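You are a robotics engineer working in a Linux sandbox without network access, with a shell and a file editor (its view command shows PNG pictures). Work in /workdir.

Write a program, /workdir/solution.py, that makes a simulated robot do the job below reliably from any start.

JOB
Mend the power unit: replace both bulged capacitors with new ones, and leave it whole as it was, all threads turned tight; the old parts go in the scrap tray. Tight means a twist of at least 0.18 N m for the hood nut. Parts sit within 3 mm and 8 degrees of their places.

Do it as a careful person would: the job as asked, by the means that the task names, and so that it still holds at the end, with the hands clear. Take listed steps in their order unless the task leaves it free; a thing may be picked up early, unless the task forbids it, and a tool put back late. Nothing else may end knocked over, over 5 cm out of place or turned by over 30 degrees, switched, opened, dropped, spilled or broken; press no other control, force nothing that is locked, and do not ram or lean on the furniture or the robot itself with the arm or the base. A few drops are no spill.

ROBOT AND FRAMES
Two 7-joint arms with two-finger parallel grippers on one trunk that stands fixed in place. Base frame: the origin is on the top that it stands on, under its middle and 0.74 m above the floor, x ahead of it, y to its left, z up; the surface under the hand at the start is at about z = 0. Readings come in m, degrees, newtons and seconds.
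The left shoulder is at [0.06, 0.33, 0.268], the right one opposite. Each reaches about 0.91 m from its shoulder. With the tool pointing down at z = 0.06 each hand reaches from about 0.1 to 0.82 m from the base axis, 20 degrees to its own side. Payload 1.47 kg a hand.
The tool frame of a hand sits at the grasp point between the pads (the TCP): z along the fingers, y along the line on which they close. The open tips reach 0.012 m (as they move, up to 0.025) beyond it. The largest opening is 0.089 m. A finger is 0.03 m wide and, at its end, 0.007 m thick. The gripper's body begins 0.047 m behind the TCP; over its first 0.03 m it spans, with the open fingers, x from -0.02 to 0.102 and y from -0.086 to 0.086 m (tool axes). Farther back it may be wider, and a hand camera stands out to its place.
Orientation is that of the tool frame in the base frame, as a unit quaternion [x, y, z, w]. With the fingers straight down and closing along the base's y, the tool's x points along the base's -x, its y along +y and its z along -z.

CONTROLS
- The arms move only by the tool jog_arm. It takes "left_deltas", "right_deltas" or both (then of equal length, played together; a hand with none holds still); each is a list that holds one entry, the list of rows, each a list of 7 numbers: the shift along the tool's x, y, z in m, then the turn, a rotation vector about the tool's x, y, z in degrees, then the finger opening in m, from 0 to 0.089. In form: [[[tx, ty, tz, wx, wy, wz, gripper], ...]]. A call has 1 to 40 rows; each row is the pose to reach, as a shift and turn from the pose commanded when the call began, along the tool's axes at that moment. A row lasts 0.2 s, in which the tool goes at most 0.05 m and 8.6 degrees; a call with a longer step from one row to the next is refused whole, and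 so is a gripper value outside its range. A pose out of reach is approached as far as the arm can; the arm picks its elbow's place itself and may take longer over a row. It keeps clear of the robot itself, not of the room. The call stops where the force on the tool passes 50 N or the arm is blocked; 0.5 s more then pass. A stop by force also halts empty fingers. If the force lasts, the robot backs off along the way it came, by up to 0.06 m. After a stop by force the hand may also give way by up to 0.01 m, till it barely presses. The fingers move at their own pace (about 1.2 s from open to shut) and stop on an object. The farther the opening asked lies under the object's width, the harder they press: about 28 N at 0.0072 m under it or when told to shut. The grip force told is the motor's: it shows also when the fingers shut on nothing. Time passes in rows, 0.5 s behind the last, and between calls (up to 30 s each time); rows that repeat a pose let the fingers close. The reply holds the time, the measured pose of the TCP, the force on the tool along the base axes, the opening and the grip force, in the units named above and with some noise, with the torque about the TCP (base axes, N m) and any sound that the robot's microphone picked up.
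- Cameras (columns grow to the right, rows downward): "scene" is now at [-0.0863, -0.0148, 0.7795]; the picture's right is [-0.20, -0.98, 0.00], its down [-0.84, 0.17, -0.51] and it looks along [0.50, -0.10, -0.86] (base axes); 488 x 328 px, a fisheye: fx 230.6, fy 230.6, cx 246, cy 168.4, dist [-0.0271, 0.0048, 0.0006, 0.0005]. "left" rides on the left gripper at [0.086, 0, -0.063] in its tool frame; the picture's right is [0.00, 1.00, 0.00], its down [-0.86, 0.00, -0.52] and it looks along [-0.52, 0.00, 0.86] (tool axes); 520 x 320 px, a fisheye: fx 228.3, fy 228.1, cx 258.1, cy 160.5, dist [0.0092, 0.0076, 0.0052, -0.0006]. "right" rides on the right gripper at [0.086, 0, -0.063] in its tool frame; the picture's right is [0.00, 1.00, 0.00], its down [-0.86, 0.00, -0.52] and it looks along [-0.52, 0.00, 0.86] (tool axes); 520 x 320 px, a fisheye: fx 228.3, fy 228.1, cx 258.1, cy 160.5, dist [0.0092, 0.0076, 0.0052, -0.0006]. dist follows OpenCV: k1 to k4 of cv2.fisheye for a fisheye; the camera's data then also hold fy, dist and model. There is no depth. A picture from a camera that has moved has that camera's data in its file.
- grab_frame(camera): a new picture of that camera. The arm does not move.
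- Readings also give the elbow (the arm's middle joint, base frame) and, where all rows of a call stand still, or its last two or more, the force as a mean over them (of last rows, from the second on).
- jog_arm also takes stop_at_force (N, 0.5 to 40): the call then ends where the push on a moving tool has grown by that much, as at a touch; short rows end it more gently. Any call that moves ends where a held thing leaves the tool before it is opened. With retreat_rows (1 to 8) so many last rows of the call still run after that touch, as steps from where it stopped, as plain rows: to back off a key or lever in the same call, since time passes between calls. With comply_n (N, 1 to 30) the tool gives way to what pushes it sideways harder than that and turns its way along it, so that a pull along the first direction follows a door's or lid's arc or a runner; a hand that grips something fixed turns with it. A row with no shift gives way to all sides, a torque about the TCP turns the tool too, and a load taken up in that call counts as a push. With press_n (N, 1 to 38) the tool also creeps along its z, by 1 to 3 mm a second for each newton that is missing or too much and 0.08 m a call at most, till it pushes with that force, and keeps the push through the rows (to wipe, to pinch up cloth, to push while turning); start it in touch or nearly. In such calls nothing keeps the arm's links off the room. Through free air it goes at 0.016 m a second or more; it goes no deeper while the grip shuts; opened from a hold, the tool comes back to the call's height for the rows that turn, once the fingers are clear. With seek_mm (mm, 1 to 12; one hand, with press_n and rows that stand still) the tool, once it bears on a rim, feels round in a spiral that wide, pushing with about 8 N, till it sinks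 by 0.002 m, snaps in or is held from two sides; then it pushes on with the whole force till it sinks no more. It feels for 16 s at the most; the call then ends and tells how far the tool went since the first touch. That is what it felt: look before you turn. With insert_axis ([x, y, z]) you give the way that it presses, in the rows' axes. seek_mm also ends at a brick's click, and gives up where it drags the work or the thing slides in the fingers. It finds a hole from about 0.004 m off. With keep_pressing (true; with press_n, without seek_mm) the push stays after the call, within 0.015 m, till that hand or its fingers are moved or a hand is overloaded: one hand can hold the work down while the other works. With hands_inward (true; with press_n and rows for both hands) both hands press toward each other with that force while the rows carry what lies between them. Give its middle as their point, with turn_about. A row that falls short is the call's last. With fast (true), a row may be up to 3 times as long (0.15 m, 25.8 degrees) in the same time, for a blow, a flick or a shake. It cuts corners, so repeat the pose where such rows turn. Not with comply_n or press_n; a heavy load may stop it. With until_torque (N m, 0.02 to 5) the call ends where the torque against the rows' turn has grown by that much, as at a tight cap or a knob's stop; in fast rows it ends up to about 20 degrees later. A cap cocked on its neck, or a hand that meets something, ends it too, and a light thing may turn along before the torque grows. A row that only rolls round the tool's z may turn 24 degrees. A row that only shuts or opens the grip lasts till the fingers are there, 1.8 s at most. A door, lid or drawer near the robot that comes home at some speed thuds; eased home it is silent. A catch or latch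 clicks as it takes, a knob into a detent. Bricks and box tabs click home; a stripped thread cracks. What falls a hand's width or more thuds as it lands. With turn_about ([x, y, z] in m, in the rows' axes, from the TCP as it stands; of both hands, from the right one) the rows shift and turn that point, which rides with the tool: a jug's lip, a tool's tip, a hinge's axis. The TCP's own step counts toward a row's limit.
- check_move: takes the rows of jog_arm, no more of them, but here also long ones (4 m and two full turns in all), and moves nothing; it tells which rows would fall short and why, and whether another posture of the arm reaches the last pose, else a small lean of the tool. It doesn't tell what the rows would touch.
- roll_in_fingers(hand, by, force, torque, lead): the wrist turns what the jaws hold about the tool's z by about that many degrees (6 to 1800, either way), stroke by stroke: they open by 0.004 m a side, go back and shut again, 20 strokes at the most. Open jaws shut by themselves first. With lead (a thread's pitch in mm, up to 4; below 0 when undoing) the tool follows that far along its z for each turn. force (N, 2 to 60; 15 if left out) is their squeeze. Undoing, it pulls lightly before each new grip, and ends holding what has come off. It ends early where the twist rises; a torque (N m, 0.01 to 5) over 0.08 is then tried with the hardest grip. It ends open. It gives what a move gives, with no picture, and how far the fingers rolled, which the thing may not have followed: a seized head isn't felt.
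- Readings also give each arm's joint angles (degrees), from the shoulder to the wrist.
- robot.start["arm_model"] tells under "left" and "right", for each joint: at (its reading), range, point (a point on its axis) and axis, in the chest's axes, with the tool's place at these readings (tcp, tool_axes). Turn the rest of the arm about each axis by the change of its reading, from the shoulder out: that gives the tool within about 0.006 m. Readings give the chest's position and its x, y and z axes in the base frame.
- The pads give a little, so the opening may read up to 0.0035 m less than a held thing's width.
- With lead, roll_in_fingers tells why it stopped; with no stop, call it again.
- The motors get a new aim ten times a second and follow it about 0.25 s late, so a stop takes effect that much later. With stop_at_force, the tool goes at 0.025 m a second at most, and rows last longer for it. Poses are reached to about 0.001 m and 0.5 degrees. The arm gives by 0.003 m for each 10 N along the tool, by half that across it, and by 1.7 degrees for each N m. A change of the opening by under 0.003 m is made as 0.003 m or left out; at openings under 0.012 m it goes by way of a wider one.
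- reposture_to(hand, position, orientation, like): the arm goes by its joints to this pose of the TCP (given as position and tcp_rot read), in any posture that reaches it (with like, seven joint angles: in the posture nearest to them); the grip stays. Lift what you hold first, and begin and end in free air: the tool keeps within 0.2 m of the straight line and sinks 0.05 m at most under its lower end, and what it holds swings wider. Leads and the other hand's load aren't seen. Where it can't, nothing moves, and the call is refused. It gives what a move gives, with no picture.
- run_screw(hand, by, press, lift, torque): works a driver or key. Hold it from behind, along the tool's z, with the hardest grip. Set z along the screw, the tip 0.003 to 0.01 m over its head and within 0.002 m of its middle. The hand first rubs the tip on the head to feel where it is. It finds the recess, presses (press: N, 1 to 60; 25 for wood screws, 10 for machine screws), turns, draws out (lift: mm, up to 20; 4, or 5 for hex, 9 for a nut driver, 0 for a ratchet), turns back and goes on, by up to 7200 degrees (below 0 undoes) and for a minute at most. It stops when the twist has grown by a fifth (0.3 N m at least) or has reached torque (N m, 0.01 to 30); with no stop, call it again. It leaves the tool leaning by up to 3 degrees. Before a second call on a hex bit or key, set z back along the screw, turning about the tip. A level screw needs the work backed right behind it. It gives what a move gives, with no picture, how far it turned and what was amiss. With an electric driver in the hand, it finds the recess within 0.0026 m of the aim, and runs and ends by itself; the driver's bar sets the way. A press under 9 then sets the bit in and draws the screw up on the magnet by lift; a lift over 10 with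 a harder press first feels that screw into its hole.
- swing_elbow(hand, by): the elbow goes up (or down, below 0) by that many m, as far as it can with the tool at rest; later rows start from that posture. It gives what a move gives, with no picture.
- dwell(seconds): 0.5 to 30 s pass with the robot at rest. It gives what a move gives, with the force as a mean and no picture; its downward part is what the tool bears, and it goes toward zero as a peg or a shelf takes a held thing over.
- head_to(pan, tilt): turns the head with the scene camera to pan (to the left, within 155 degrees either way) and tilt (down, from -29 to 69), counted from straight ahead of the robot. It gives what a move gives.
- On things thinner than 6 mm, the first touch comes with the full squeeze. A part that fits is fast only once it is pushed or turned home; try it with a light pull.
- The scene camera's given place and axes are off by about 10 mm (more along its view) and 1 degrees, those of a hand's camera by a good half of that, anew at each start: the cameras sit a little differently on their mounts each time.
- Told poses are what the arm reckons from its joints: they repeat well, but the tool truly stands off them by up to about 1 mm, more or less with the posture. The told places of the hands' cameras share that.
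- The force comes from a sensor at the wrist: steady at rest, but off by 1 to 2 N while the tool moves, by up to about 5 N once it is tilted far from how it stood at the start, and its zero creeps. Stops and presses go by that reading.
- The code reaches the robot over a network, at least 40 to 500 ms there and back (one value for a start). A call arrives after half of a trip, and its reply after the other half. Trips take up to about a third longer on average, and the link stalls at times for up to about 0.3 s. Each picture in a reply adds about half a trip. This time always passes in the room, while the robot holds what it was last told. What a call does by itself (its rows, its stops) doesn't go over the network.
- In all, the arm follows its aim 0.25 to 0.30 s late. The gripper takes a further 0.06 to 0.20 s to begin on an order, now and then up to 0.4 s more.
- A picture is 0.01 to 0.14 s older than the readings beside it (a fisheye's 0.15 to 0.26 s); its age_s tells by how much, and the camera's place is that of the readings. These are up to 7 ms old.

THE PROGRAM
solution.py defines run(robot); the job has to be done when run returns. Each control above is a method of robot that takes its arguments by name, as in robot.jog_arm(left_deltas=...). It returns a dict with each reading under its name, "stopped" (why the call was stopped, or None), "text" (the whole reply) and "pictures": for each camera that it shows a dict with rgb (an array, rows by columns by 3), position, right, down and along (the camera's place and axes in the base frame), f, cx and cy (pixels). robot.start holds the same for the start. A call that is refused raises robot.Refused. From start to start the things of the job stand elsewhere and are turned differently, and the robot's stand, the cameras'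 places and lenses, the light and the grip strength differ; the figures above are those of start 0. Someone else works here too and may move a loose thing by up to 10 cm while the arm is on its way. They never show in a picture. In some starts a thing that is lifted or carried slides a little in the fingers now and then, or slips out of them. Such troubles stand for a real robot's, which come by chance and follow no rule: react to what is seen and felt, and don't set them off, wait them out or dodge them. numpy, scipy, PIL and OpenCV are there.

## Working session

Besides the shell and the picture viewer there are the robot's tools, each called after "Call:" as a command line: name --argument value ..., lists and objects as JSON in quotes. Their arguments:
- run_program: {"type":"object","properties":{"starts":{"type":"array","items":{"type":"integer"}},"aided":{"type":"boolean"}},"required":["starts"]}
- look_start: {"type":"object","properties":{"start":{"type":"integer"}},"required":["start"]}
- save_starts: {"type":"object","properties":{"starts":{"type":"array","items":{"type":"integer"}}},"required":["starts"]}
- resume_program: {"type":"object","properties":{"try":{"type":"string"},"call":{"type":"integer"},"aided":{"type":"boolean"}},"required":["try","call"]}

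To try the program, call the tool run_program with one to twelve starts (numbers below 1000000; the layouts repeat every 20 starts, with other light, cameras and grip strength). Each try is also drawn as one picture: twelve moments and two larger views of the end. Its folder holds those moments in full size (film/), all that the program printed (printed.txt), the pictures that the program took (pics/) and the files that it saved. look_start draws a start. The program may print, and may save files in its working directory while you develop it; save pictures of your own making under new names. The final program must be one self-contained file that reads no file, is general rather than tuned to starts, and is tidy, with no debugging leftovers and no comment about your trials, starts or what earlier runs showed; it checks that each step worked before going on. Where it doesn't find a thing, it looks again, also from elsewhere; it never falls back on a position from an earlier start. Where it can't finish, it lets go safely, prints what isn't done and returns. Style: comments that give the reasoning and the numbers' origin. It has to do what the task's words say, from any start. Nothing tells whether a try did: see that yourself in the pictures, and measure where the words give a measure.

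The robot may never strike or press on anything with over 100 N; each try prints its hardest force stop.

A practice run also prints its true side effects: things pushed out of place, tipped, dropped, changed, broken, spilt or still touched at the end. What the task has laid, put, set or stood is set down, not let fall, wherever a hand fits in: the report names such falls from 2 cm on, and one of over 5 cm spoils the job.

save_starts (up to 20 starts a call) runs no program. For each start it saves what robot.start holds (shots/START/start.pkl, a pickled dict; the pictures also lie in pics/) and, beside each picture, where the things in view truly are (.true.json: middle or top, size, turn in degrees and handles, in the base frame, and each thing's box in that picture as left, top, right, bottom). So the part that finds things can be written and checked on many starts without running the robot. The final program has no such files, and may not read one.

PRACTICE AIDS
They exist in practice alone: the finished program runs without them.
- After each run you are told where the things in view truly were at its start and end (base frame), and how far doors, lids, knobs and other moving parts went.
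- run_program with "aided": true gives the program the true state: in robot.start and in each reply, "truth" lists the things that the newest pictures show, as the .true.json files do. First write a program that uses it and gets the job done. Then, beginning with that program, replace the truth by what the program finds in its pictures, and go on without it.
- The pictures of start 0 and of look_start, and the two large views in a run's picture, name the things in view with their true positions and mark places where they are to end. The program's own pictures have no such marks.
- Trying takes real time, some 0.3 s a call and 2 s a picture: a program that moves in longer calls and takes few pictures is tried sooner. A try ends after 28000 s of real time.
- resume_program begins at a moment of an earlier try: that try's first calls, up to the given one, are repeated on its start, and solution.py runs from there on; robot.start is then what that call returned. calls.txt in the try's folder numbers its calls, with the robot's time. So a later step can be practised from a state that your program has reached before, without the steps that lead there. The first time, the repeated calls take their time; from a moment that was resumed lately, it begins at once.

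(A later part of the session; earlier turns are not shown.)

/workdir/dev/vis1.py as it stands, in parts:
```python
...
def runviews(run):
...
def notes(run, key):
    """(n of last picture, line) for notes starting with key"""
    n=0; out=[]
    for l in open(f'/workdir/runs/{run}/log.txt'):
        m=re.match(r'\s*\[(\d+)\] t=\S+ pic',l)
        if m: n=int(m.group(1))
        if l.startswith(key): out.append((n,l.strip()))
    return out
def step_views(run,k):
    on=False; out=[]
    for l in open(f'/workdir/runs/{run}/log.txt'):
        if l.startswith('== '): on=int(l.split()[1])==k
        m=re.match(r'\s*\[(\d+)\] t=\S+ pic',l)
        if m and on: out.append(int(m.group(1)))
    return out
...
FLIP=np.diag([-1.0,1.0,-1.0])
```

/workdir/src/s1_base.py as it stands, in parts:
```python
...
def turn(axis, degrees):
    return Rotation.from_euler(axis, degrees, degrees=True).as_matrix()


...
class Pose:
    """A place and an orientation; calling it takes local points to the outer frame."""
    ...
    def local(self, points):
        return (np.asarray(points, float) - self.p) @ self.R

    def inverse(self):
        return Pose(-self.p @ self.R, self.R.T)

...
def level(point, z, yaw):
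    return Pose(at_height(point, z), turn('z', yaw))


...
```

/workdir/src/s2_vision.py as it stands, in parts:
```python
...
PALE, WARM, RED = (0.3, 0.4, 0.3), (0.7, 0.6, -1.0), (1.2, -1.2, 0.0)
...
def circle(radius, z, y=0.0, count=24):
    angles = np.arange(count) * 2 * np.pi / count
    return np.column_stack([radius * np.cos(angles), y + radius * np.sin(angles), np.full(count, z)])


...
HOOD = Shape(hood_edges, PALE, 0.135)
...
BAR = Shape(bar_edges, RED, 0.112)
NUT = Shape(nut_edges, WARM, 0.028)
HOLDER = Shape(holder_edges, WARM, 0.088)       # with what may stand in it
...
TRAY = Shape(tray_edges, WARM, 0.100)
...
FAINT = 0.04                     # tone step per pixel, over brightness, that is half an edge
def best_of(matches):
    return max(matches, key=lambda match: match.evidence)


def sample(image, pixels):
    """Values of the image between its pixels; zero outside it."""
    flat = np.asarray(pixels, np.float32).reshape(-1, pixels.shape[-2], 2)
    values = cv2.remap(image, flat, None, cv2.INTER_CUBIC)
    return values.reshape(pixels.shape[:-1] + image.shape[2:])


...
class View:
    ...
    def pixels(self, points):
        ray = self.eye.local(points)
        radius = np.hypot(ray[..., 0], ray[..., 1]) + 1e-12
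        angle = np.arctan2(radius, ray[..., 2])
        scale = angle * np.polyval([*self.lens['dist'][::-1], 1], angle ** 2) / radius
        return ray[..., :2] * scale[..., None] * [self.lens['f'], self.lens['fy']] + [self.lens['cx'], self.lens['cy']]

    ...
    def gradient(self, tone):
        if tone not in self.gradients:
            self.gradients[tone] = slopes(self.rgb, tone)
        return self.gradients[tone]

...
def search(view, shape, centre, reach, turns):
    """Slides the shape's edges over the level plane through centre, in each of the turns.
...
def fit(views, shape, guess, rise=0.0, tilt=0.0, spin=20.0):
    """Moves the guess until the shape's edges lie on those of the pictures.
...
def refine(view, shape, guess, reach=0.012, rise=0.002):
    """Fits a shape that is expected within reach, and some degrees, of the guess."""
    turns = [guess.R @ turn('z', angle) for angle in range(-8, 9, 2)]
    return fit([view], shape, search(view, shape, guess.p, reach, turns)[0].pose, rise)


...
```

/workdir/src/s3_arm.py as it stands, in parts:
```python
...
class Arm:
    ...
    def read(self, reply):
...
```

View /workdir/view/a.png

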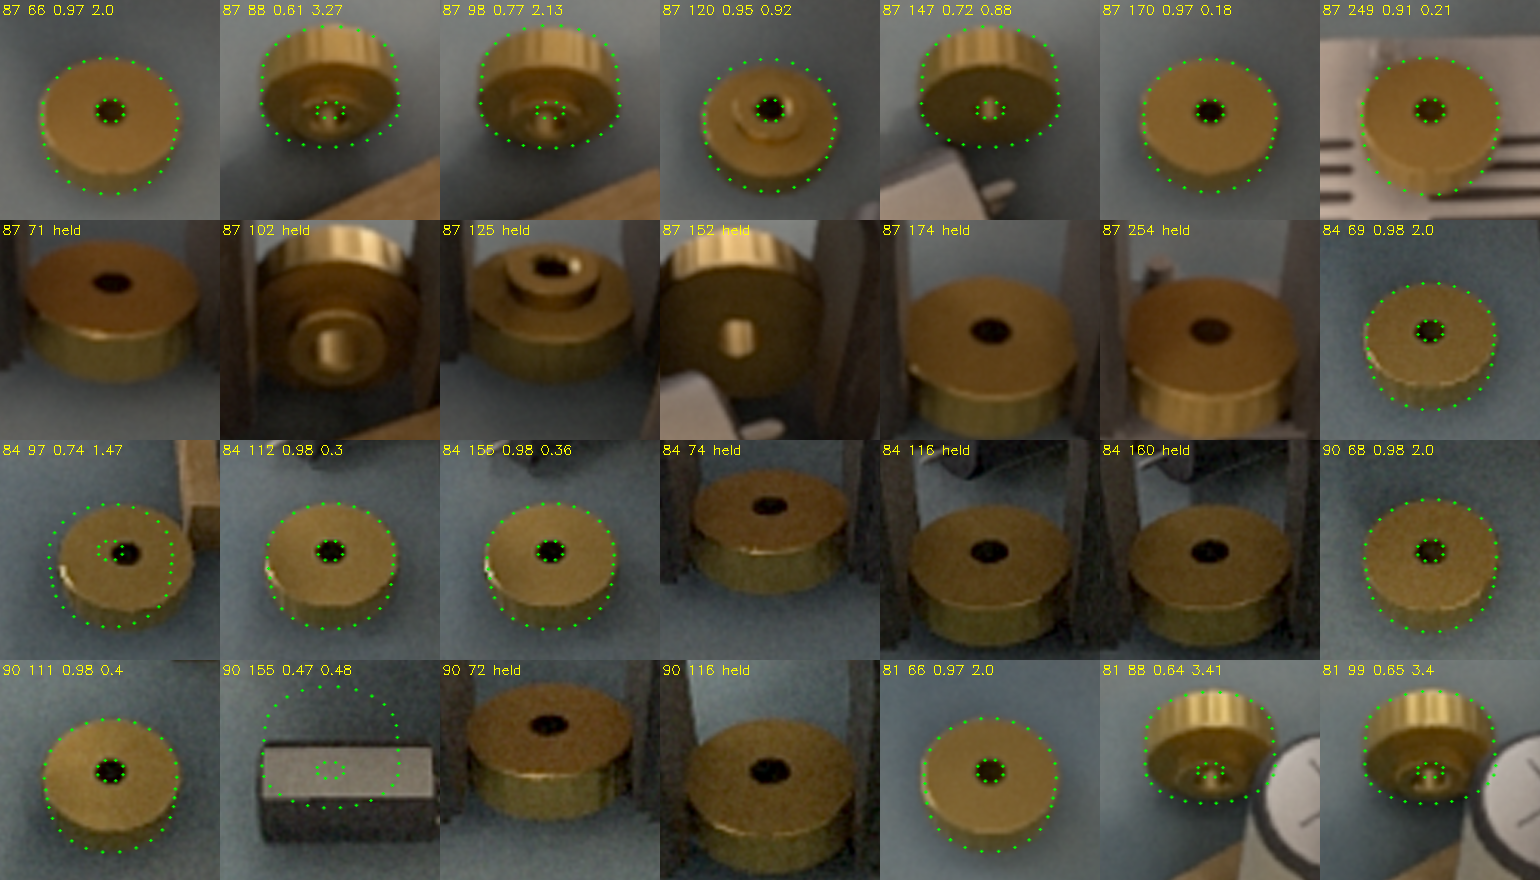

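```bash
cd /workdir; cat > dev/c2.py <<'EOF'
exec(open('/workdir/dev/vis1.py').read())
for run in ['019_start87','019_start84','019_start90','019_start81']:
    vs=runviews(run)
    for n,l in notes(run,'* REF left nut')+notes(run,'* held'):
        v=[float(x) for x in re.findall(r'-?\d+\.?\d*(?:e-?\d+)?',l)]
        w=vs[n]; pose=Pose(w.tool(np.array(v[1:4])/1000))
        face = pose(np.vstack([circle(radius, 0) for radius in (0.006, 0.007, 0.008, 0.009)]))
        print(run[-2:],n,'%.2f'%v[0],*['%.2f'%(np.percentile(np.linalg.norm(sample(w.gradient(t), w.pixels(face)), axis=-1),p)/FAINT) for t in (WARM,PALE) for p in (85,)],end=' | ')
    print()
EOF
python3 dev/c2.py
cat > dev/c3.py <<'EOF'
exec(open('/workdir/dev/vis1.py').read())
Z={'clamp bar':(BAR,[0.016,0.075]),'hood':(HOOD,[0.059,0.077]),'nut':(NUT,[0.021,0.096]),'tray':(TRAY,[0.032]),'holder':(HOLDER,[0.024])}
for run in ['019_start88','019_start82','019_start85','019_start91','018_start60','018_start65','018_start66','018_start76']:
    vs=runviews(run); print(run)
    seen={}
    for n,l in notes(run,'* locate'):
        name=[k for k in Z if k in l][0]; shape,zs=Z[name]
        v=[float(x) for x in re.findall(r'-?\d+\.?\d*(?:e-?\d+)?',l)]
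        seen[name]=seen.get(name,0)+1
        if v[0]<0.6 or seen[name]>3 or name in('tray','holder') and seen[name]>1: continue
        z=min(zs,key=lambda z:abs(z-v[3]/1000)); g=level(np.array(v[1:3])/1000,z,v[4])
        a=refine(vs[n],shape,g,rise=0); b=fit([vs[n]],shape,a.pose,rise=0.01,tilt=8)
        print('  %s z%.0f q%.2f/%.2f dz%.1f'%(name[-4:],z*1000,a.quality,b.quality,(b.pose.p[2]-z)*1000),end=';')
    print()
EOF
python3 dev/c3.py
```

```text
87 71 0.79 1.44 1.07 | 87 102 0.45 2.74 2.42 | 87 125 0.66 2.59 1.83 | 87 152 0.34 3.26 3.14 | 87 174 0.80 0.37 0.34 | 87 254 0.83 0.42 0.32 | 87 177 0.80 0.43 0.33 | 87 185 0.80 0.50 0.40 | 87 194 0.81 0.46 0.34 | 87 202 0.79 0.48 0.34 | 87 211 0.79 0.46 0.40 | 87 220 0.80 0.44 0.35 | 87 229 0.79 0.44 0.34 | 87 259 0.82 0.44 0.35 | 87 267 0.81 0.50 0.37 | 
84 74 0.75 1.19 1.15 | 84 116 0.82 0.49 0.52 | 84 160 0.80 0.49 0.50 | 84 119 0.81 0.45 0.49 | 84 125 0.80 0.45 0.46 | 84 132 0.82 0.44 0.46 | 84 140 0.81 0.56 0.53 | 84 163 0.82 0.48 0.53 | 84 172 0.81 0.53 0.55 | 
90 72 0.80 1.71 1.52 | 90 116 0.85 0.59 0.66 | 90 119 0.84 0.57 0.71 | 90 126 0.82 0.66 0.73 | 90 135 0.76 0.83 0.87 | 
81 71 0.78 1.69 1.42 | 
019_start88
  hood z77 q0.89/0.89 dz-0.2;   bar z75 q0.94/0.94 dz1.2;   bar z16 q0.99/0.96 dz-0.0;   bar z75 q0.94/0.94 dz1.6;  hood z59 q0.94/0.94 dz0.0;  hood z77 q0.88/0.88 dz-0.2;
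019_start82
  hood z77 q0.88/0.88 dz-0.1;   bar z75 q0.93/0.93 dz2.0;   bar z16 q0.99/0.96 dz0.2;   bar z75 q0.93/0.93 dz2.9;  hood z59 q0.91/0.91 dz-0.4;  hood z77 q0.88/0.88 dz-0.2;
019_start85
  hood z77 q0.84/0.84 dz-0.2;   bar z75 q0.96/0.96 dz1.9;   bar z16 q0.98/0.95 dz0.6;   bar z75 q0.96/0.94 dz2.4;  hood z59 q0.92/0.92 dz0.0;  hood z77 q0.84/0.84 dz-0.1;
019_start91
  hood z77 q0.88/0.88 dz-0.3;   bar z75 q0.97/0.97 dz-0.0;   bar z16 q0.99/0.96 dz0.1;   bar z16 q0.99/0.96 dz0.1;  hood z59 q0.94/0.94 dz-0.1;  hood z77 q0.88/0.88 dz-0.2;
018_start60
  hood z77 q0.91/0.91 dz-0.2;   bar z75 q0.90/0.90 dz1.0;  tray z32 q0.95/0.95 dz-0.3;  lder z24 q0.84/0.84 dz1.6;   bar z16 q0.99/0.95 dz-0.4;   bar z16 q0.99/0.95 dz-0.4;
018_start65
  hood z77 q0.87/0.87 dz0.0;   bar z75 q0.86/0.85 dz2.6;  lder z24 q0.74/0.74 dz4.0;   bar z16 q0.99/0.96 dz0.4;   bar z16 q0.98/0.95 dz0.1;
018_start66
  hood z77 q0.88/0.88 dz0.1;   bar z75 q0.93/0.93 dz1.9;  lder z24 q0.98/0.98 dz2.9;   bar z16 q0.98/0.98 dz-1.0;   bar z75 q0.93/0.93 dz1.5;  hood z59 q0.93/0.93 dz0.1;  hood z77 q0.87/0.87 dz0.1;  nut z21 q0.98/0.99 dz5.6;  nut z96 q0.97/0.97 dz2.8;  nut z21 q0.98/0.98 dz7.4;
018_start76
  hood z77 q0.87/0.88 dz-0.3;   bar z75 q0.97/0.97 dz1.0;  lder z24 q0.98/0.98 dz3.0;   bar z16 q0.99/0.95 dz0.3;   bar z16 q0.99/0.95 dz0.1;  hood z59 q0.94/0.94 dz-0.3;  hood z77 q0.87/0.88 dz-0.1;  nut z21 q0.98/0.98 dz4.2;  nut z96 q0.97/0.97 dz1.4;  nut z21 q0.98/0.98 dz7.6;
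```

```bash
cd /workdir; grep -h -A3 '^\* sought\|^\* pushed' runs/019_start83/log.txt runs/019_start87/log.txt | grep -v '^--' | sed 's/left joints allow.*//; s/q=\[[^]]*\]//; s/  */ /g' | cut -c1-230 | head -60
```

```text
* pushed [ 1.07 -0.05 6.83] [-1. -0.6 16.7]
 [127] t=353.8 l2 {'press_n': 18, 'seek_mm': 3} p=[398.4 80.6 68.5] yaw=-269.7 lean=0.2 F=[1.0, 0.0, 1.3] Tz=0.01 w=0.0248 STOP stopped in row 2 (left hand): it sank and bears again, or is held from two sides; the comm 
* sought [ 0.77 -3.25 0.03] [1. 0. 1.3]
* TRIAL capacitor (0, 0, 0) True servo [-0.46 0.11] 0.03459 end [ 3.29 -0.58 -0.03] -2.88 [1. 0. 1.3] 14.20
 [128] t=355.4 l3 {'stop_at_force': 25} p=[397.8 81. 81.3] yaw=-269.7 lean=0.3 F=[0.0, 0.1, -0.4] Tz=0.0 w=0.0248 
 [129] t=356.7 l2 p=[397.2 84. 80.9] yaw=-266.6 lean=0.2 F=[0.0, 0.1, -0.6] Tz=0.0 w=0.0248 
* pushed [-1.25 -0.07 5.04] [-0.5 -1.1 15.5]
 [134] t=380.4 l2 {'press_n': 18, 'seek_mm': 3} p=[400. 76.4 71.4] yaw=84.2 lean=-1.2 F=[2.2, 1.5, 6.3] Tz=0.22 w=0.0248 
* sought [ 0.85 -3.67 2.94] [2.2 1.5 6.3]
* TRIAL capacitor (2, 0, 0) False servo [0.38 0.14] 0.24 end [ 5.64 -0.96 -2.94] -4.12 [2.2 1.5 6.3] 21.60
 [135] t=381.8 l3 {'stop_at_force': 25} p=[396.3 76.2 75.6] yaw=84.8 lean=-1.3 F=[-0.1, -0.5, -1.0] Tz=-0.01 w=0.0248 
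 [136] t=383.2 l2 p=[395.8 82.8 75.7] yaw=88.9 lean=-1.6 F=[-0.2, -0.4, -0.6] Tz=-0.01 w=0.0248 
* pushed [ 1.14 -0.2 6.1 ] [ 1.3 0.1 17.1]
 [143] t=399.1 l2 {'press_n': 18, 'seek_mm': 3} p=[400. 89.8 73.9] yaw=89.0 lean=-0.1 F=[1.0, 1.7, 6.4] Tz=-0.04 w=0.0248 
* sought [4.74 5.1 5.5 ] [1. 1.7 6.4]
* TRIAL capacitor (0, 2, 0) False servo [-0.4 0.18] 0.36 end [-5.23 -2.59 -5.5 ] 0.62 [1. 1.7 6.4] 11.10
 [144] t=400.4 l2 {'stop_at_force': 25} p=[398.3 89.4 77.9] yaw=88.9 lean=-0.1 F=[-0.1, -0.2, -0.7] Tz=-0.01 w=0.0248 
 [145] t=401.8 l2 p=[395.8 84.4 77.7] yaw=88.1 lean=0.1 F=[0.0, -0.2, -0.8] Tz=0.0 w=0.0248 
* pushed [ 1.36 -0.6 5.41] [-0.4 0.7 19.1]
 [152] t=428.2 l2 {'press_n': 18, 'seek_mm': 3} p=[399.7 84.8 72.6] yaw=-269.6 lean=-0.5 F=[-2.7, -4.3, 11.9] Tz=0.01 w=0.0248 
* sought [ 2.96 -0.5 4.21] [-2.7 -4.3 11.9]
* TRIAL capacitor (-2, 0, 0) False servo [-0.1 0.04] 0.26 end [-1.46 -2.96 -4.21] -0.22 [-2.7 -4.3 11.9] 21.90
 [153] t=430.4 l2 {'stop_at_force': 25} p=[400.2 88.3 77.3] yaw=-268.9 lean=-1.0 F=[-0.2, 0.0, -0.7] Tz=-0.01 w=0.0248 
 [154] t=432.4 l2 p=[396.3 87.4 77.1] yaw=-268.9 lean=-1.0 F=[-0.2, -0.3, -0.7] Tz=0.0 w=0.0248 
* pushed [ 1.15 -1.25 4.1 ] [ 0.8 -1.4 17.6]
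 [161] t=459.3 l2 {'press_n': 18, 'seek_mm': 3} p=[399.8 85.1 72.5] yaw=82.6 lean=-0.3 F=[4.1, -4.8, 7.4] Tz=0.04 w=0.0248 
* sought [ 0.05 -0.75 4.1 ] [ 4.1 -4.8 7.4]
* TRIAL capacitor (0, -2, 0) False servo [ 0.23 -0.17] -0.22 end [ 0.74 -2.13 -4.1 ] -1.03 [ 4.1 -4.8 7.4] 22.10
 [162] t=460.6 l2 {'stop_at_force': 25} p=[395.6 88.6 75.3] yaw=83.6 lean=-1.0 F=[-0.1, -0.2, -0.5] Tz=-0.01 w=0.0248 
 [163] t=461.8 l2 p=[393.8 89.4 75. ] yaw=84.6 lean=-1.0 F=[-0.2, -0.2, -0.8] Tz=-0.01 w=0.0248 
* pushed [-0. -0.1 5.3] [ 1.1 0. 17. ]
 [170] t=485.4 l2 {'press_n': 18, 'seek_mm': 3} p=[405.2 86.8 71.8] yaw=83.1 lean=-0.5 F=[-0.5, 0.3, 0.9] Tz=0.0 w=0.0244 STOP stopped in row 2 (left hand): it sank and bears again, or is held from two sides; the comm 
* sought [9.1 0. 3.4] [-0.5 0.3 0.9]
* TRIAL capacitor (-2, 2, 0) False servo [-0.25 0.44] 0.03808 end [-3.16 -7.02 -3.4 ] 0.46 [-0.5 0.3 0.9] 18.80
 [171] t=486.8 l2 {'stop_at_force': 25} p=[407.1 86.3 80.9] yaw=83.3 lean=-0.4 F=[0.0, -0.3, -0.9] Tz=-0.01 w=0.0244 
 [172] t=488.2 l2 p=[400.1 84. 82.2] yaw=82.8 lean=-0.5 F=[-0.1, -0.3, -0.6] Tz=-0.01 w=0.0244 
* sought [-2.15 0.67 -2.14] [ 3. -6.3 3.4]
* TRIAL left nut (0, 0, 0) True servo [0.23 0.35] -0.09873 end [-0.67 2.15 2.14] -0.75 [ 3. -6.3 3.4] 20.10
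 [182] t=413.6 l4 {'stop_at_force': 25} p=[391.4 201.8 114.8] yaw=89.0 lean=0.0 F=[0.2, -5.4, -13.7] Tz=-0.01 w=0.0255 
 [183] t=414.7 l2 p=[396.8 201.8 122.4] yaw=90.0 lean=0.4 F=[0.1, -0.3, 0.0] Tz=0.01 w=0.0255 
* sought [ 0.63 -2.83 3.07] [ 1.7 -1.1 6.6]
* TRIAL left nut (2, 0, 0) False servo [-0.97 0.27] 0.23 end [ 4.82 -0.63 -3.07] 1.04 [ 1.7 -1.1 6.6] 20.00
 [191] t=439.7 l3 {'stop_at_force': 25} p=[397.8 193.4 120.9] yaw=-270.0 lean=-0.2 F=[-0.4, -0.6, 0.1] Tz=0.0 w=0.0255 
 [192] t=440.9 l2 p=[397.5 198.6 120.6] yaw=88.9 lean=-0.2 F=[-0.6, -0.7, -0.1] Tz=0.0 w=0.0255 
* sought [ 1.56 -10. -7.73] [-0.6 -0.9 1.6]
* TRIAL left nut (0, 2, 0) True servo [-0. -0.26] -0.01644 end [10. 0.43 7.73] 1.52 [-0.6 -0.9 1.6] 14.10
 [199] t=459.2 l5 {'stop_at_force': 25} p=[399.8 187.9 125.2] yaw=-268.5 lean=-0.3 F=[-0.5, -0.8, 0.2] Tz=0.0 w=0.0255 
 [200] t=460.3 l2 p=[400.1 197.8 124.4] yaw=-269.9 lean=-0.3 F=[-0.5, -0.8, 0.2] Tz=0.01 w=0.0255 
* sought [ 4.66 -2.37 3.07] [-0.7 -1.1 1.7]
* TRIAL left nut (-2, 0, 0) False servo [-0.43 0.24] 0.06295 end [ 0.37 -4.66 -3.07] 0.55 [-0.7 -1.1 1.7] 12.40
 [208] t=477.7 l3 {'stop_at_force': 25} p=[405.1 197.8 125. ] yaw=-269.5 lean=-0.3 F=[-0.3, -0.6, 0.2] Tz=-0.01 w=0.0255 
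 [209] t=478.9 l2 p=[399.6 197.9 124.5] yaw=-270.0 lean=-0.2 F=[-0.2, -0.7, 0.4] Tz=0.0 w=0.0255 
* sought [ 1.9 -6.21 -7.63] [-0.5 -0.8 1.5]
* TRIAL left nut (0, -2, 0) True servo [-0.29 -0.3 ] 0.06037 end [ 6.2 -3.91 7.63] -0.09757 [-0.5 -0.8 1.5] 11.20
 [217] t=495.5 l5 {'stop_at_force': 25} p=[404.7 191.3 124.6] yaw=89.8 lean=0.0 F=[-0.4, -0.8, 0.1] Tz=0.0 w=0.0255 
 [218] t=496.6 l2 p=[401. 197.6 125.2] yaw=89.8 lean=-0.1 F=[-0.4, -0.9, 0.4] Tz=0.0 w=0.0255 
* sought [ -0.71 -11.11 -7.83] [-0.7 -0.9 1.7]
* TRIAL left nut (-2, 2, 0) True servo [-0.09 0.51] -0.09757 end [9.11 2.7 7.83] 1.03 [-0.7 -0.9 1.7] 14.30
 [226] t=516.5 l5 {'stop_at_force': 25} p=[397.5 188.4 125.1] yaw=-269.0 lean=0.1 F=[-0.5, -0.7, 0.0] Tz=0.0 w=0.0255 
 [227] t=517.6 l2 p=[400.4 197.5 124.7] yaw=89.9 lean=0.2 F=[-0.6, -1.0, 0.3] Tz=0.0 w=0.0255 
```

```bash
cd /workdir; cat > dev/c4.py <<'EOF'
exec(open('/workdir/dev/vis1.py').read())
for run in ['019_start88','019_start82','019_start85','019_start91','018_start66','018_start76','018_start72','018_start67']:
    vs=runviews(run); print(run); on=set(step_views(run,12)); held=None
    for n,l in notes(run,'* held'):
        if n not in on: continue
        v=[float(x) for x in re.findall(r'-?\d+\.?\d*(?:e-?\d+)?',l)]
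        w=vs[n]
        if held is None: held=Pose(np.array(v[5:8])/1000,FLIP@turn('z',v[8]))
        g=w.tool@held
        a=fit([w],HOOD,g); ms=search(w,HOOD,g.p,0.008,[g.R@turn('z',y) for y in (0,-2,2,-4,4)]); b=fit([w],HOOD,ms[0].pose)
        c=fit([w],HOOD,best_of([a,b]).pose,rise=0.004,tilt=4); d=fit([w],HOOD,g,rise=0.004,tilt=4)
        print('  ',n,*['q%.2f%s'%(m.quality,np.round(w.tool.local(m.pose.p)*1000,1)) for m in (a,b,c,d)],np.round((w.tool.inverse()@d.pose).R[:2,2]*57.3,1))
EOF
python3 dev/c4.py | cut -c1-170 | head -60; grep -h -B0 'sunk' runs/018_start{66,76,72,67,64}/log.txt | awk '{print $0}' | cut -c1-50 | tr '\n' ' '
```

```text
019_start88
   187 q0.68[ 0.4 -0.4 27.8] q0.68[ 0.4 -0.4 27.8] q0.68[ 0.3 -0.4 28. ] q0.68[ 0.3 -0.4 28. ] [-0.   0.1]
   194 q0.68[ 0.4 -0.5 27.8] q0.68[ 0.4 -0.4 27.8] q0.68[ 0.3 -0.4 28.1] q0.68[ 0.3 -0.4 28.1] [-0.1  0.2]
   201 q0.66[ 0.3 -0.5 27.8] q0.66[ 0.3 -0.5 27.8] q0.67[ 0.2 -0.5 27.2] q0.67[ 0.2 -0.5 27.2] [0.9 0.6]
   207 q0.66[ 0.3 -0.4 27.8] q0.66[ 0.3 -0.4 27.8] q0.67[ 0.2 -0.4 27.3] q0.67[ 0.2 -0.4 27.3] [0.9 0.5]
   215 q0.67[-0.  -0.4 27.8] q0.67[-0.  -0.4 27.8] q0.68[ 0.3 -0.4 27.1] q0.68[ 0.3 -0.4 27.1] [-0.9  0.3]
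   223 q0.59[-0.5 -0.4 27.8] q0.59[-0.5 -0.4 27.8] q0.68[ 0.4 -0.4 27. ] q0.68[ 0.4 -0.4 27. ] [-2.1  0.2]
   231 q0.57[-0.5 -0.4 27.8] q0.57[-0.5 -0.4 27.8] q0.68[ 0.5 -0.4 26.9] q0.68[ 0.5 -0.4 26.9] [-2.2  0.3]
   239 q0.53[-1.1 -0.3 27.8] q0.51[-7.4 -0.2 27.8] q0.70[ 0.6 -0.4 26.7] q0.70[ 0.6 -0.4 26.7] [-3.5  0.4]
   246 q0.63[-0.2 -0.3 27.8] q0.63[-0.2 -0.3 27.8] q0.69[ 0.5 -0.4 26.6] q0.69[ 0.5 -0.4 26.6] [-1.1  0.2]
   287 q0.66[ 0.7 -0.5 27.8] q0.66[ 0.7 -0.5 27.8] q0.68[ 0.5 -0.4 28.7] q0.68[ 0.5 -0.4 28.7] [0.  0.3]
   293 q0.67[ 0.7 -0.5 27.8] q0.67[ 0.7 -0.5 27.8] q0.68[ 0.5 -0.4 28.7] q0.68[ 0.5 -0.4 28.7] [-0.   0.2]
   299 q0.67[ 0.7 -0.5 27.8] q0.67[ 0.7 -0.5 27.8] q0.68[ 0.5 -0.4 28.6] q0.68[ 0.5 -0.4 28.6] [-0.2  0.2]
   306 q0.68[ 0.5 -0.5 27.8] q0.69[ 0.5 -0.5 27.8] q0.68[ 0.6 -0.5 28. ] q0.68[ 0.6 -0.5 27.9] [-0.4  0.5]
   314 q0.68[ 0.4 -0.5 27.8] q0.68[ 0.4 -0.5 27.8] q0.68[ 0.5 -0.5 27.4] q0.68[ 0.5 -0.5 27.4] [-0.2  0.3]
   322 q0.59[-0.1 -0.4 27.8] q0.59[-0.1 -0.4 27.8] q0.68[ 0.7 -0.4 27.3] q0.68[ 0.7 -0.4 27.3] [-2.4  0.3]
   329 q0.68[ 0.4 -0.4 27.8] q0.68[ 0.4 -0.4 27.8] q0.68[ 0.7 -0.4 27.1] q0.68[ 0.7 -0.4 27.1] [-0.6  0.1]
   337 q0.64[ 0.1 -0.4 27.8] q0.64[ 0.1 -0.4 27.8] q0.68[ 0.7 -0.4 27.1] q0.68[ 0.7 -0.4 27.1] [-1.3  0.3]
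   344 q0.67[ 0.3 -0.4 27.8] q0.67[ 0.3 -0.4 27.8] q0.68[ 0.6 -0.4 27. ] q0.68[ 0.6 -0.4 27. ] [-0.5  0.3]
019_start82
   186 q0.60[ 3.8 -0.2 27.4] q0.67[-2.5  0.  27.3] q0.69[-2.8  0.6 28.3] q-0.21[ 1.8  0.5 27.1] [-0.2  1.4]
   193 q0.67[-2.5  0.  27.3] q0.65[-2.5  0.3 27.3] q0.69[-2.8  0.6 28.4] q0.64[-2.6  0.5 27.7] [0.3 0.6]
   200 q0.31[-0.9  0.2 27.3] q0.39[ 5.1 -3.1 27.4] q0.62[ 3.5  0.5 31.8] q0.73[-2.9  0.6 33.2] [ 0.9 -0. ]
   208 q0.39[-1.   0.6 27.3] q0.47[ 4.8  0.7 27.4] q0.60[ 3.4  0.7 33.1] q0.71[-3.   0.6 33.4] [ 0.8 -0.1]
   214 q0.44[-1.1  0.5 27.4] q0.47[ 4.9 -2.9 27.3] q0.58[ 3.6  0.6 32.5] q0.70[-2.8  0.6 33.4] [-0.2 -0.2]
   221 q0.49[-1.2  0.5 27.4] q0.52[-1.4 -2.9 27.4] q0.70[-2.7  0.6 33.1] q0.69[-2.7  0.6 33.1] [-0.5  0.2]
   228 q0.49[-1.2  0.4 27.4] q0.52[-1.4 -3.  27.4] q0.71[-2.8  0.6 33.1] q0.71[-2.8  0.6 33.2] [-0.2 -0. ]
   236 q0.53[-1.4  0.4 27.4] q0.50[-1.8  0.5 27.4] q0.67[-2.5  0.6 32.6] q0.67[-2.5  0.6 33. ] [-1.5 -0. ]
   244 q0.37[-1.1  0.4 27.4] q0.48[-7.6  0.7 27.4] q0.59[-9.3  0.5 32.2] q0.68[-2.9  0.5 32.3] [1.1 0.3]
019_start85
   185 q0.17[-1.9  0.7 28.8] q0.30[ 3.9 -3.7 28.8] q0.71[ 1.2  0.7 36. ] q-0.03[ 2.1  0.3 24.9] [-2.3 -4.5]
   191 q0.16[-1.9  0.6 28.8] q0.36[ 3.6 -3.3 28.8] q0.70[ 1.2  0.8 35.7] q-0.07[ 1.9  0.4 28.5] [-2.4  0. ]
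   198 q-0.39[-0.1  0.8 28.8] q0.36[ 3.5 -3.3 28.8] q0.70[ 1.2  0.8 35.8] q-0.19[-0.2  0.8 28.8] [-1.3  2.7]
   206 q0.36[ 2.5  0.6 28.8] q0.43[ 3.3 -3.1 28.9] q0.70[ 1.4  0.7 35.1] q0.36[-2.1  0.4 31.1] [-2.7  0.6]
   213 q0.41[ 2.6  0.8 28.8] q0.47[ 3.1 -2.8 28.8] q0.70[ 1.4  0.8 34.9] q-0.02[-0.3  0.7 29. ] [-3.3 -0.1]
   220 q0.35[ 2.4  0.8 28.8] q0.47[ 3.1 -2.6 28.8] q0.70[ 1.4  0.8 34.7] q0.21[-1.1  0.3 29.4] [-3.4  0.1]
   227 q0.29[ 2.1 -2.2 28.9] q0.41[ 3.4 -2.5 28.9] q0.70[ 1.3  0.8 34.6] q-0.17[ 1.4 -0.3 27.8] [-2.   0.8]
   234 q0.36[-2.6 -0.7 28.8] q0.53[ 2.6 -2.7 28.8] q0.70[ 1.7  0.7 34.3] q-0.35[-1.8  0.7 29.9] [1.7 0.2]
   240 q0.28[-2.5  0.8 28.8] q0.52[ 2.6 -2.7 28.8] q0.70[ 1.7  0.7 34.3] q0.53[-3.7  0.6 34.1] [-0.7  0.3]
019_start91
   251 q0.68[-2.  -0.7 27.8] q0.68[-2.  -0.7 27.8] q0.70[-2.2 -0.7 28. ] q0.70[-2.2 -0.7 28. ] [0.5 0. ]
   258 q0.67[-2.  -0.7 27.8] q0.67[-2.  -0.7 27.8] q0.71[-2.2 -0.7 28. ] q0.71[-2.2 -0.7 28. ] [ 0.6 -0. ]
   265 q0.66[-1.9 -0.7 27.8] q0.66[-1.9 -0.7 27.8] q0.71[-2.2 -0.7 28. ] q0.71[-2.2 -0.7 28. ] [ 0.9 -0. ]
   273 q0.64[-1.8 -0.6 27.8] q0.64[-1.8 -0.6 27.8] q0.71[-2.2 -0.7 27.5] q0.71[-2.2 -0.7 27.5] [1.5 0.2]
   280 q0.65[-1.9 -0.6 27.8] q0.65[-1.9 -0.6 27.8] q0.71[-2.2 -0.7 27.5] q0.71[-2.2 -0.7 27.5] [1.3 0.1]
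   286 q0.66[-1.9 -0.6 27.7] q0.66[-1.9 -0.6 27.7] q0.71[-2.2 -0.7 27.5] q0.71[-2.2 -0.7 27.5] [1.2 0.1]
   294 q0.71[-2.1 -0.5 27.8] q0.70[-2.1 -0.5 27.8] q0.70[-1.9 -0.7 26.7] q0.70[-1.9 -0.7 26.7] [0.6 0.1]
   301 q0.70[-2.2 -0.5 27.8] q0.70[-2.2 -0.5 27.8] q0.70[-1.9 -0.7 26.4] q0.70[-1.9 -0.7 26.4] [0.1 0.1]
   309 q0.70[-2.4 -0.5 27.8] q0.70[-2.4 -0.5 27.8] q0.71[-2.1 -0.7 25.8] q0.70[-2.1 -0.7 25.8] [1.2 0.3]
018_start66
   343 q0.69[ 1.2  0.  28.1] q0.69[ 1.2  0.  28.1] q0.69[ 1.3 -0.  27.6] q0.69[ 1.3 -0.  27.6] [0.1 0.2]
   348 q0.69[ 1.2  0.  28.1] q0.69[ 1.2  0.  28.1] q0.69[ 1.3 -0.  27.6] q0.69[ 1.3 -0.  27.6] [0.2 0.1]
018_start76
   397 q0.68[-1.2 -0.5 27.8] q0.68[-1.2 -0.5 27.8] q0.68[-1.1 -0.5 27.8] q0.68[-1.1 -0.5 27.8] [-0.1  0.1]
018_start72
   372 q0.70[-0.1  0.8 28.3] q0.70[-0.1  0.8 28.3] q0.70[-0.1  0.8 28.4] q0.70[-0.1  0.8 28.4] [-0.2  0.1]
   377 q0.70[-0.1  0.8 28.3] q0.70[-0.1  0.8 28.3] q0.70[-0.1  0.8 28.4] q0.70[-0.1  0.8 28.4] [-0.2  0.1]
   383 q0.70[-0.1  0.8 28.3] q0.70[-0.1  0.8 28.3] q0.70[-0.1  0.8 28.4] q0.70[-0.1  0.8 28.4] [-0.1  0.1]
   388 q0.69[-0.1  0.8 28.3] q0.69[-0.1  0.8 28.3] q0.69[-0.1  0.8 28.4] q0.69[-0.1  0.8 28.4] [-0.   0.1]
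018_start67
* sunk [ 0.23 -0.54 18.19] [ 0.9 -1.4 -0.6] -- * sunk [ 0.42 -0.58  0.39] [ 0.9 -0.7  0.8] -- * sunk [ 0.35 -0.41 12.75] [ 0.8 -1.  -2.5] -- * sunk [ 0.26 -0.51  0.15] [ 0.7 -0.9 -2.3] -- * sunk [ 1.07 -0.79  7.26] [ 2.3 -3.5 -1.5] -- * sunk [0.34 0.58 9.06] [ 0.2 -0.2  0.6] -- * sunk [ 0.29 -0.09  8.36] [ 0.5 -0.4  0.8] -- * sunk [ 0.39 -0.12  9.06] [ 0.5 -0.3  0.6] -- * sunk [0.36 0.7  8.96] [ 0.6 -0.4  0.5] -- * sunk [ 0.94 -0.26 -0.74] [ 0.8 -0.5  0.8] -- * sunk [ 0.24 -0.76 -0.22] [ 1.4 -1.5 -2. ] -- * sunk [ 0.51 -0.21 25.2 ] [ 0.  -0.1  0.7] -- * sunk [ 0.4   0.64 25.  ] [-0.1  0.7  0.3] -- * sunk [-0.91  0.64 23.39] [-0.6  0.4 -0.2] -- * sunk [ 0.01 -0.01 24.9 ] [-0.3  0.3  0.1] -- * sunk [ 0.31  0.26 23.59] [-0.1  0.7 -0.3] -- * sunk [ 0.01 -0.08 25.1 ] [-0.1  0.3 -0.3] -- * sunk [-0.08 -0.04 24.39] [-0.3  0.6  0.2] -- * sunk [ 0.53 -0.47 24.19] [-0.3  0.6  0.2] -- * sunk [ 0.41 -1.02 24.29] [ 0.1  0.7 -0.1] -- * sunk [ 0.52 -0.44 24.39] [ 0.1  0.7 -0.4] -- * sunk [ 0.82 -0.36 24.29] [ 0.1  0.5 -0.1] -- * sunk [ 0.52 -0.57 24.39] [-0.1  0.8 -0.6] -- * sunk [ 0.29  0.26 24.39] [ 0.1  0.8 -0.4] -- * sunk [ 0.61  1.02 24.09] [-0.2  1.4  0. ] -- * sunk [ 0.2   0.29 24.19] [-0.4  0.8 -0.6] -- * sunk [ 0.01 -0.33 24.99] [-0.1  0.7  0.1] -- * sunk [ 0.    0.52 -0.11] [-0.5  1.3  1.3] -- * sunk [-0.26 -0.02  0.34] [-0.4  0.8 -2.6] -- * sunk [-0.04  0.27  9.08] [-0.6  0.9  0.1] -- * sunk [-0.31  0.05  8.48] [-0.2  0.8 -0.7] -- * sunk [ 0.25  0.13 10.18] [0.3 1.  0.3] -- * sunk [ 0.15 -0.07  0.88] [0.6 0.6 0.7] -- * sunk [ 0.76 -0.1   8.83] [-0.1  0.8  0.6] -- * sunk [ 0.58 -0.64  8.72] [0.  0.8 0.1] -- * sunk [0.36 0.04 8.53] [-0.3  1.1  0.4] -- * sunk [0.36 0.06 8.82] [-0.5  0.8  0.9] -- * sunk [0.31 0.41 7.52] [-0.8  0.8 -0.3] -- * sunk [ 0.33 -0.23  8.62]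 [0.1 0.7 0.7] -- * sunk [-0.28  0.14  8.24] [ 0.   1.4 -0.2] -- * sunk [-0.05  0.28  8.34] [-0.3  0.9 -0.3] -- * sunk [0.61 0.19 9.74] [-0.2  1.   0.4] -- * sunk [0.3  0.42 7.74] [ 0.1  1.6 -0.9] -- * sunk [ 0.02 -0.58  7.94] [-0.2  0.4 -0.9] -- * sunk [ 0.23 -0.11  9.34] [ 0.4  0.7 -0.5] -- * sunk [0.15 0.06 8.34] [ 0.1  1.2 -1.2] -- * sunk [0.09 0.16 8.44] [-0.3  1.1 -0.9] -- * sunk [ 0.35 -0.48 10.14] [-0.4  1.1  0.3] -- * sunk [0.63 0.59 0.74] [ 0.5  0.5 -0.3] -- * sunk [ 0.3  -0.47 24.46] [-0.2 -0.5 -0.1] -- * sunk [-0.52 -0.71 23.96] [-0.5 -2.9 -1.1] -- * sunk [-0.53 -0.83 24.86] [-1.4 -0.7  0.6] -- * sunk [-0.33 -0.77 22.86] [ 0.9 -1.4 -1. ] -- * sunk [-0.1  -1.29 24.36] [-1.1 -2.5  1. ] -- * sunk [-0.91 -0.24 22.36] [ 0.1  0.  -0.6] -- * sunk [ 0.32 -1.05 24.12] [-0.8 -0.9 -0.3] -- * sunk [ 0.21  0.03 25.02] [-0.5 -0.9 -0.2] -- * sunk [ 0.13 -0.51 25.52] [-0.3 -0.5  0.1] -- * sunk [-0.01 -0.91  0.52] [ 0.1 -0.2  0. ] -- * sunk [ 0.02 -0.29 16.27] [ 0.   0.  -1.7] -- * sunk [ 0.11 -0.6  16.17] [ 0.5 -0.2 -2.5] -- * sunk [ 0.31 -0.1  17.27] [ 0.5 -0.4 -2.4] -- * sunk [ 0.39 -0.31  0.27] [ 0.  -0.3 -2.6] -- * sunk [-0.63 -0.37  7.6 ] [-0.4  0.  -0.5] -- * sunk [ 0.2  -0.32  8.6 ] [ 0.3 -0.8 -0.4] -- * sunk [ 0.43 -0.    9.2 ] [-0.5  0.1  0.4] -- * sunk [ 0.49 -0.13  7.4 ] [ 0.5  0.1 -1. ] -- * sunk [-0.33 -0.98  8.4 ] [-0.1 -0.8  0. ] -- * sunk [0.03 0.12 7.1 ] [ 0.2 -0.5 -0.6] -- * sunk [ 0.6  -0.36  9.64] [-0.1 -0.2  0.2] -- * sunk [ 0.01 -0.52  9.54] [-0.1 -0.5  0.3] -- * sunk [ 0.37 -0.33  9.74] [0.2 0.  0.4] -- * sunk [ 0.42 -1.24  8.84] [ 0.4 -1.2  0.3] -- * sunk [ 0.   -0.45  9.74] [ 0.3  0.1 -0.1] -- * sunk [ 0.04 -0.61  8.14] [-0.1 -0.8 -0.9] -- * sunk [ 0.06 -0.63  8.24] [-0.4 -0.7  0.4] -- * sunk [-0.6  -0.96  7.33] [-0.7 -1.4 -1.1] -- * sunk [ 0.15 -0.37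  9.24] [-0.5  0.   0.5] -- * sunk [ 0.56 -1.12  7.44] [ 0.2 -1.9 -1.1] -- * sunk [ 0.24 -0.4   9.13] [-0.7  0.1  0.7] -- * sunk [ 0.42 -0.17  8.14] [-0.5 -0.2 -0.5] -- * sunk [0.07 0.2  0.47] [ 0.  -0.3  0.9] -- * sunk [0.02 0.68 0.77] [ 0.   0.1 -1.9] -- * sunk [ 0.2  -0.47  8.78] [-0.4  0.2  1. ] -- * sunk [ 0.23 -0.37  8.58] [-0.1  0.4  0.6] -- * sunk [-0.09 -0.52  8.68] [-0.2  0.6  0.7] -- * sunk [-0.36 -0.03  8.58] [-0.2  0.5  0.9] -- * sunk [-0.07 -0.02  7.08] [-0.1  0.9 -0.3] -- * sunk [ 0.23 -0.45  8.58] [0.  0.4 0.6] -- * sunk [-0.09  0.06  8.56] [0.1 0.6 0.5] -- * sunk [-0.1   0.05  8.66] [-0.1  0.4  0.3] -- * sunk [ 0.48 -0.23  9.76] [0.1 0.2 0.5] -- * sunk [0.7  0.74 0.26] [0.4 0.5 0.6] -- * sunk [-0.03  0.27  8.36] [0.  1.2 0.5] -- * sunk [-0.16  0.54  8.56] [0.1 0.5 0.8] -- * sunk [-1.16  0.15  8.66] [-0.6  0.8  0.3] -- * sunk [-0.09 -0.17  9.24] [-0.1  0.4  1. ] -- * sunk [0.24 0.19 7.94] [0.  1.  0.4] -- * sunk [ 0.11 -0.09  9.44] [0.1 0.2 0.8] -- * sunk [-0.34 -0.52  2.16] [-0.4  0.2  0.4] -- * sunk [-0.25 -0.74 26.02] [-0.5  0.   0.3] -- * sunk [-0.09 -0.29 26.52] [-0.7 -0.2  0.1] -- * sunk [ 0.62 -0.4  27.52] [-0.2  0.1  0.4] -- * sunk [ 0.25 -0.4  25.62] [-0.4 -0.1  0. ] -- * sunk [ 1.09  0.21 27.62] [-0.2  0.2  0.6] -- * sunk [-0.26 -0.57 26.12] [-0.7  0.2  0.6] -- * sunk [-0.48 -0.96  0.92] [-0.4  0.2  0.3] -- * sunk [-0.33 -0.44 16.03] [-0.2 -0.1 -2.4] -- * sunk [-0.84 -0.24 15.33] [-0.1  0.  -2.4] -- * sunk [-0.75 -0.12 16.33] [-0.1  0.1 -2.2] -- * sunk [-0.38  0.27  0.03] [-0.2  0.  -2.2] -- * sunk [ 0.15 -0.32  7.68] [-0.4 -0.2  0.1] -- * sunk [ 0.1  -0.71  7.68] [-0.4  0.   0.1] -- * sunk [-0.07  0.22  8.58] [0.  0.1 0.1] -- * sunk [-0.04 -0.48 -0.62] [-0.1  0.1  0.3] -- * sunk [0.15 0.01 8.18] [-0.5 -0.1  0.1] -- * sunk [-0.32 -0.52  7.48] [-0.5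  0.2  0. ] -- * sunk [ 0.16 -0.32  8.58] [-0.2  0.2  0.3] -- * sunk [-0.53 -0.08 -0.82] [-0.4  0.2  0.2] 
```

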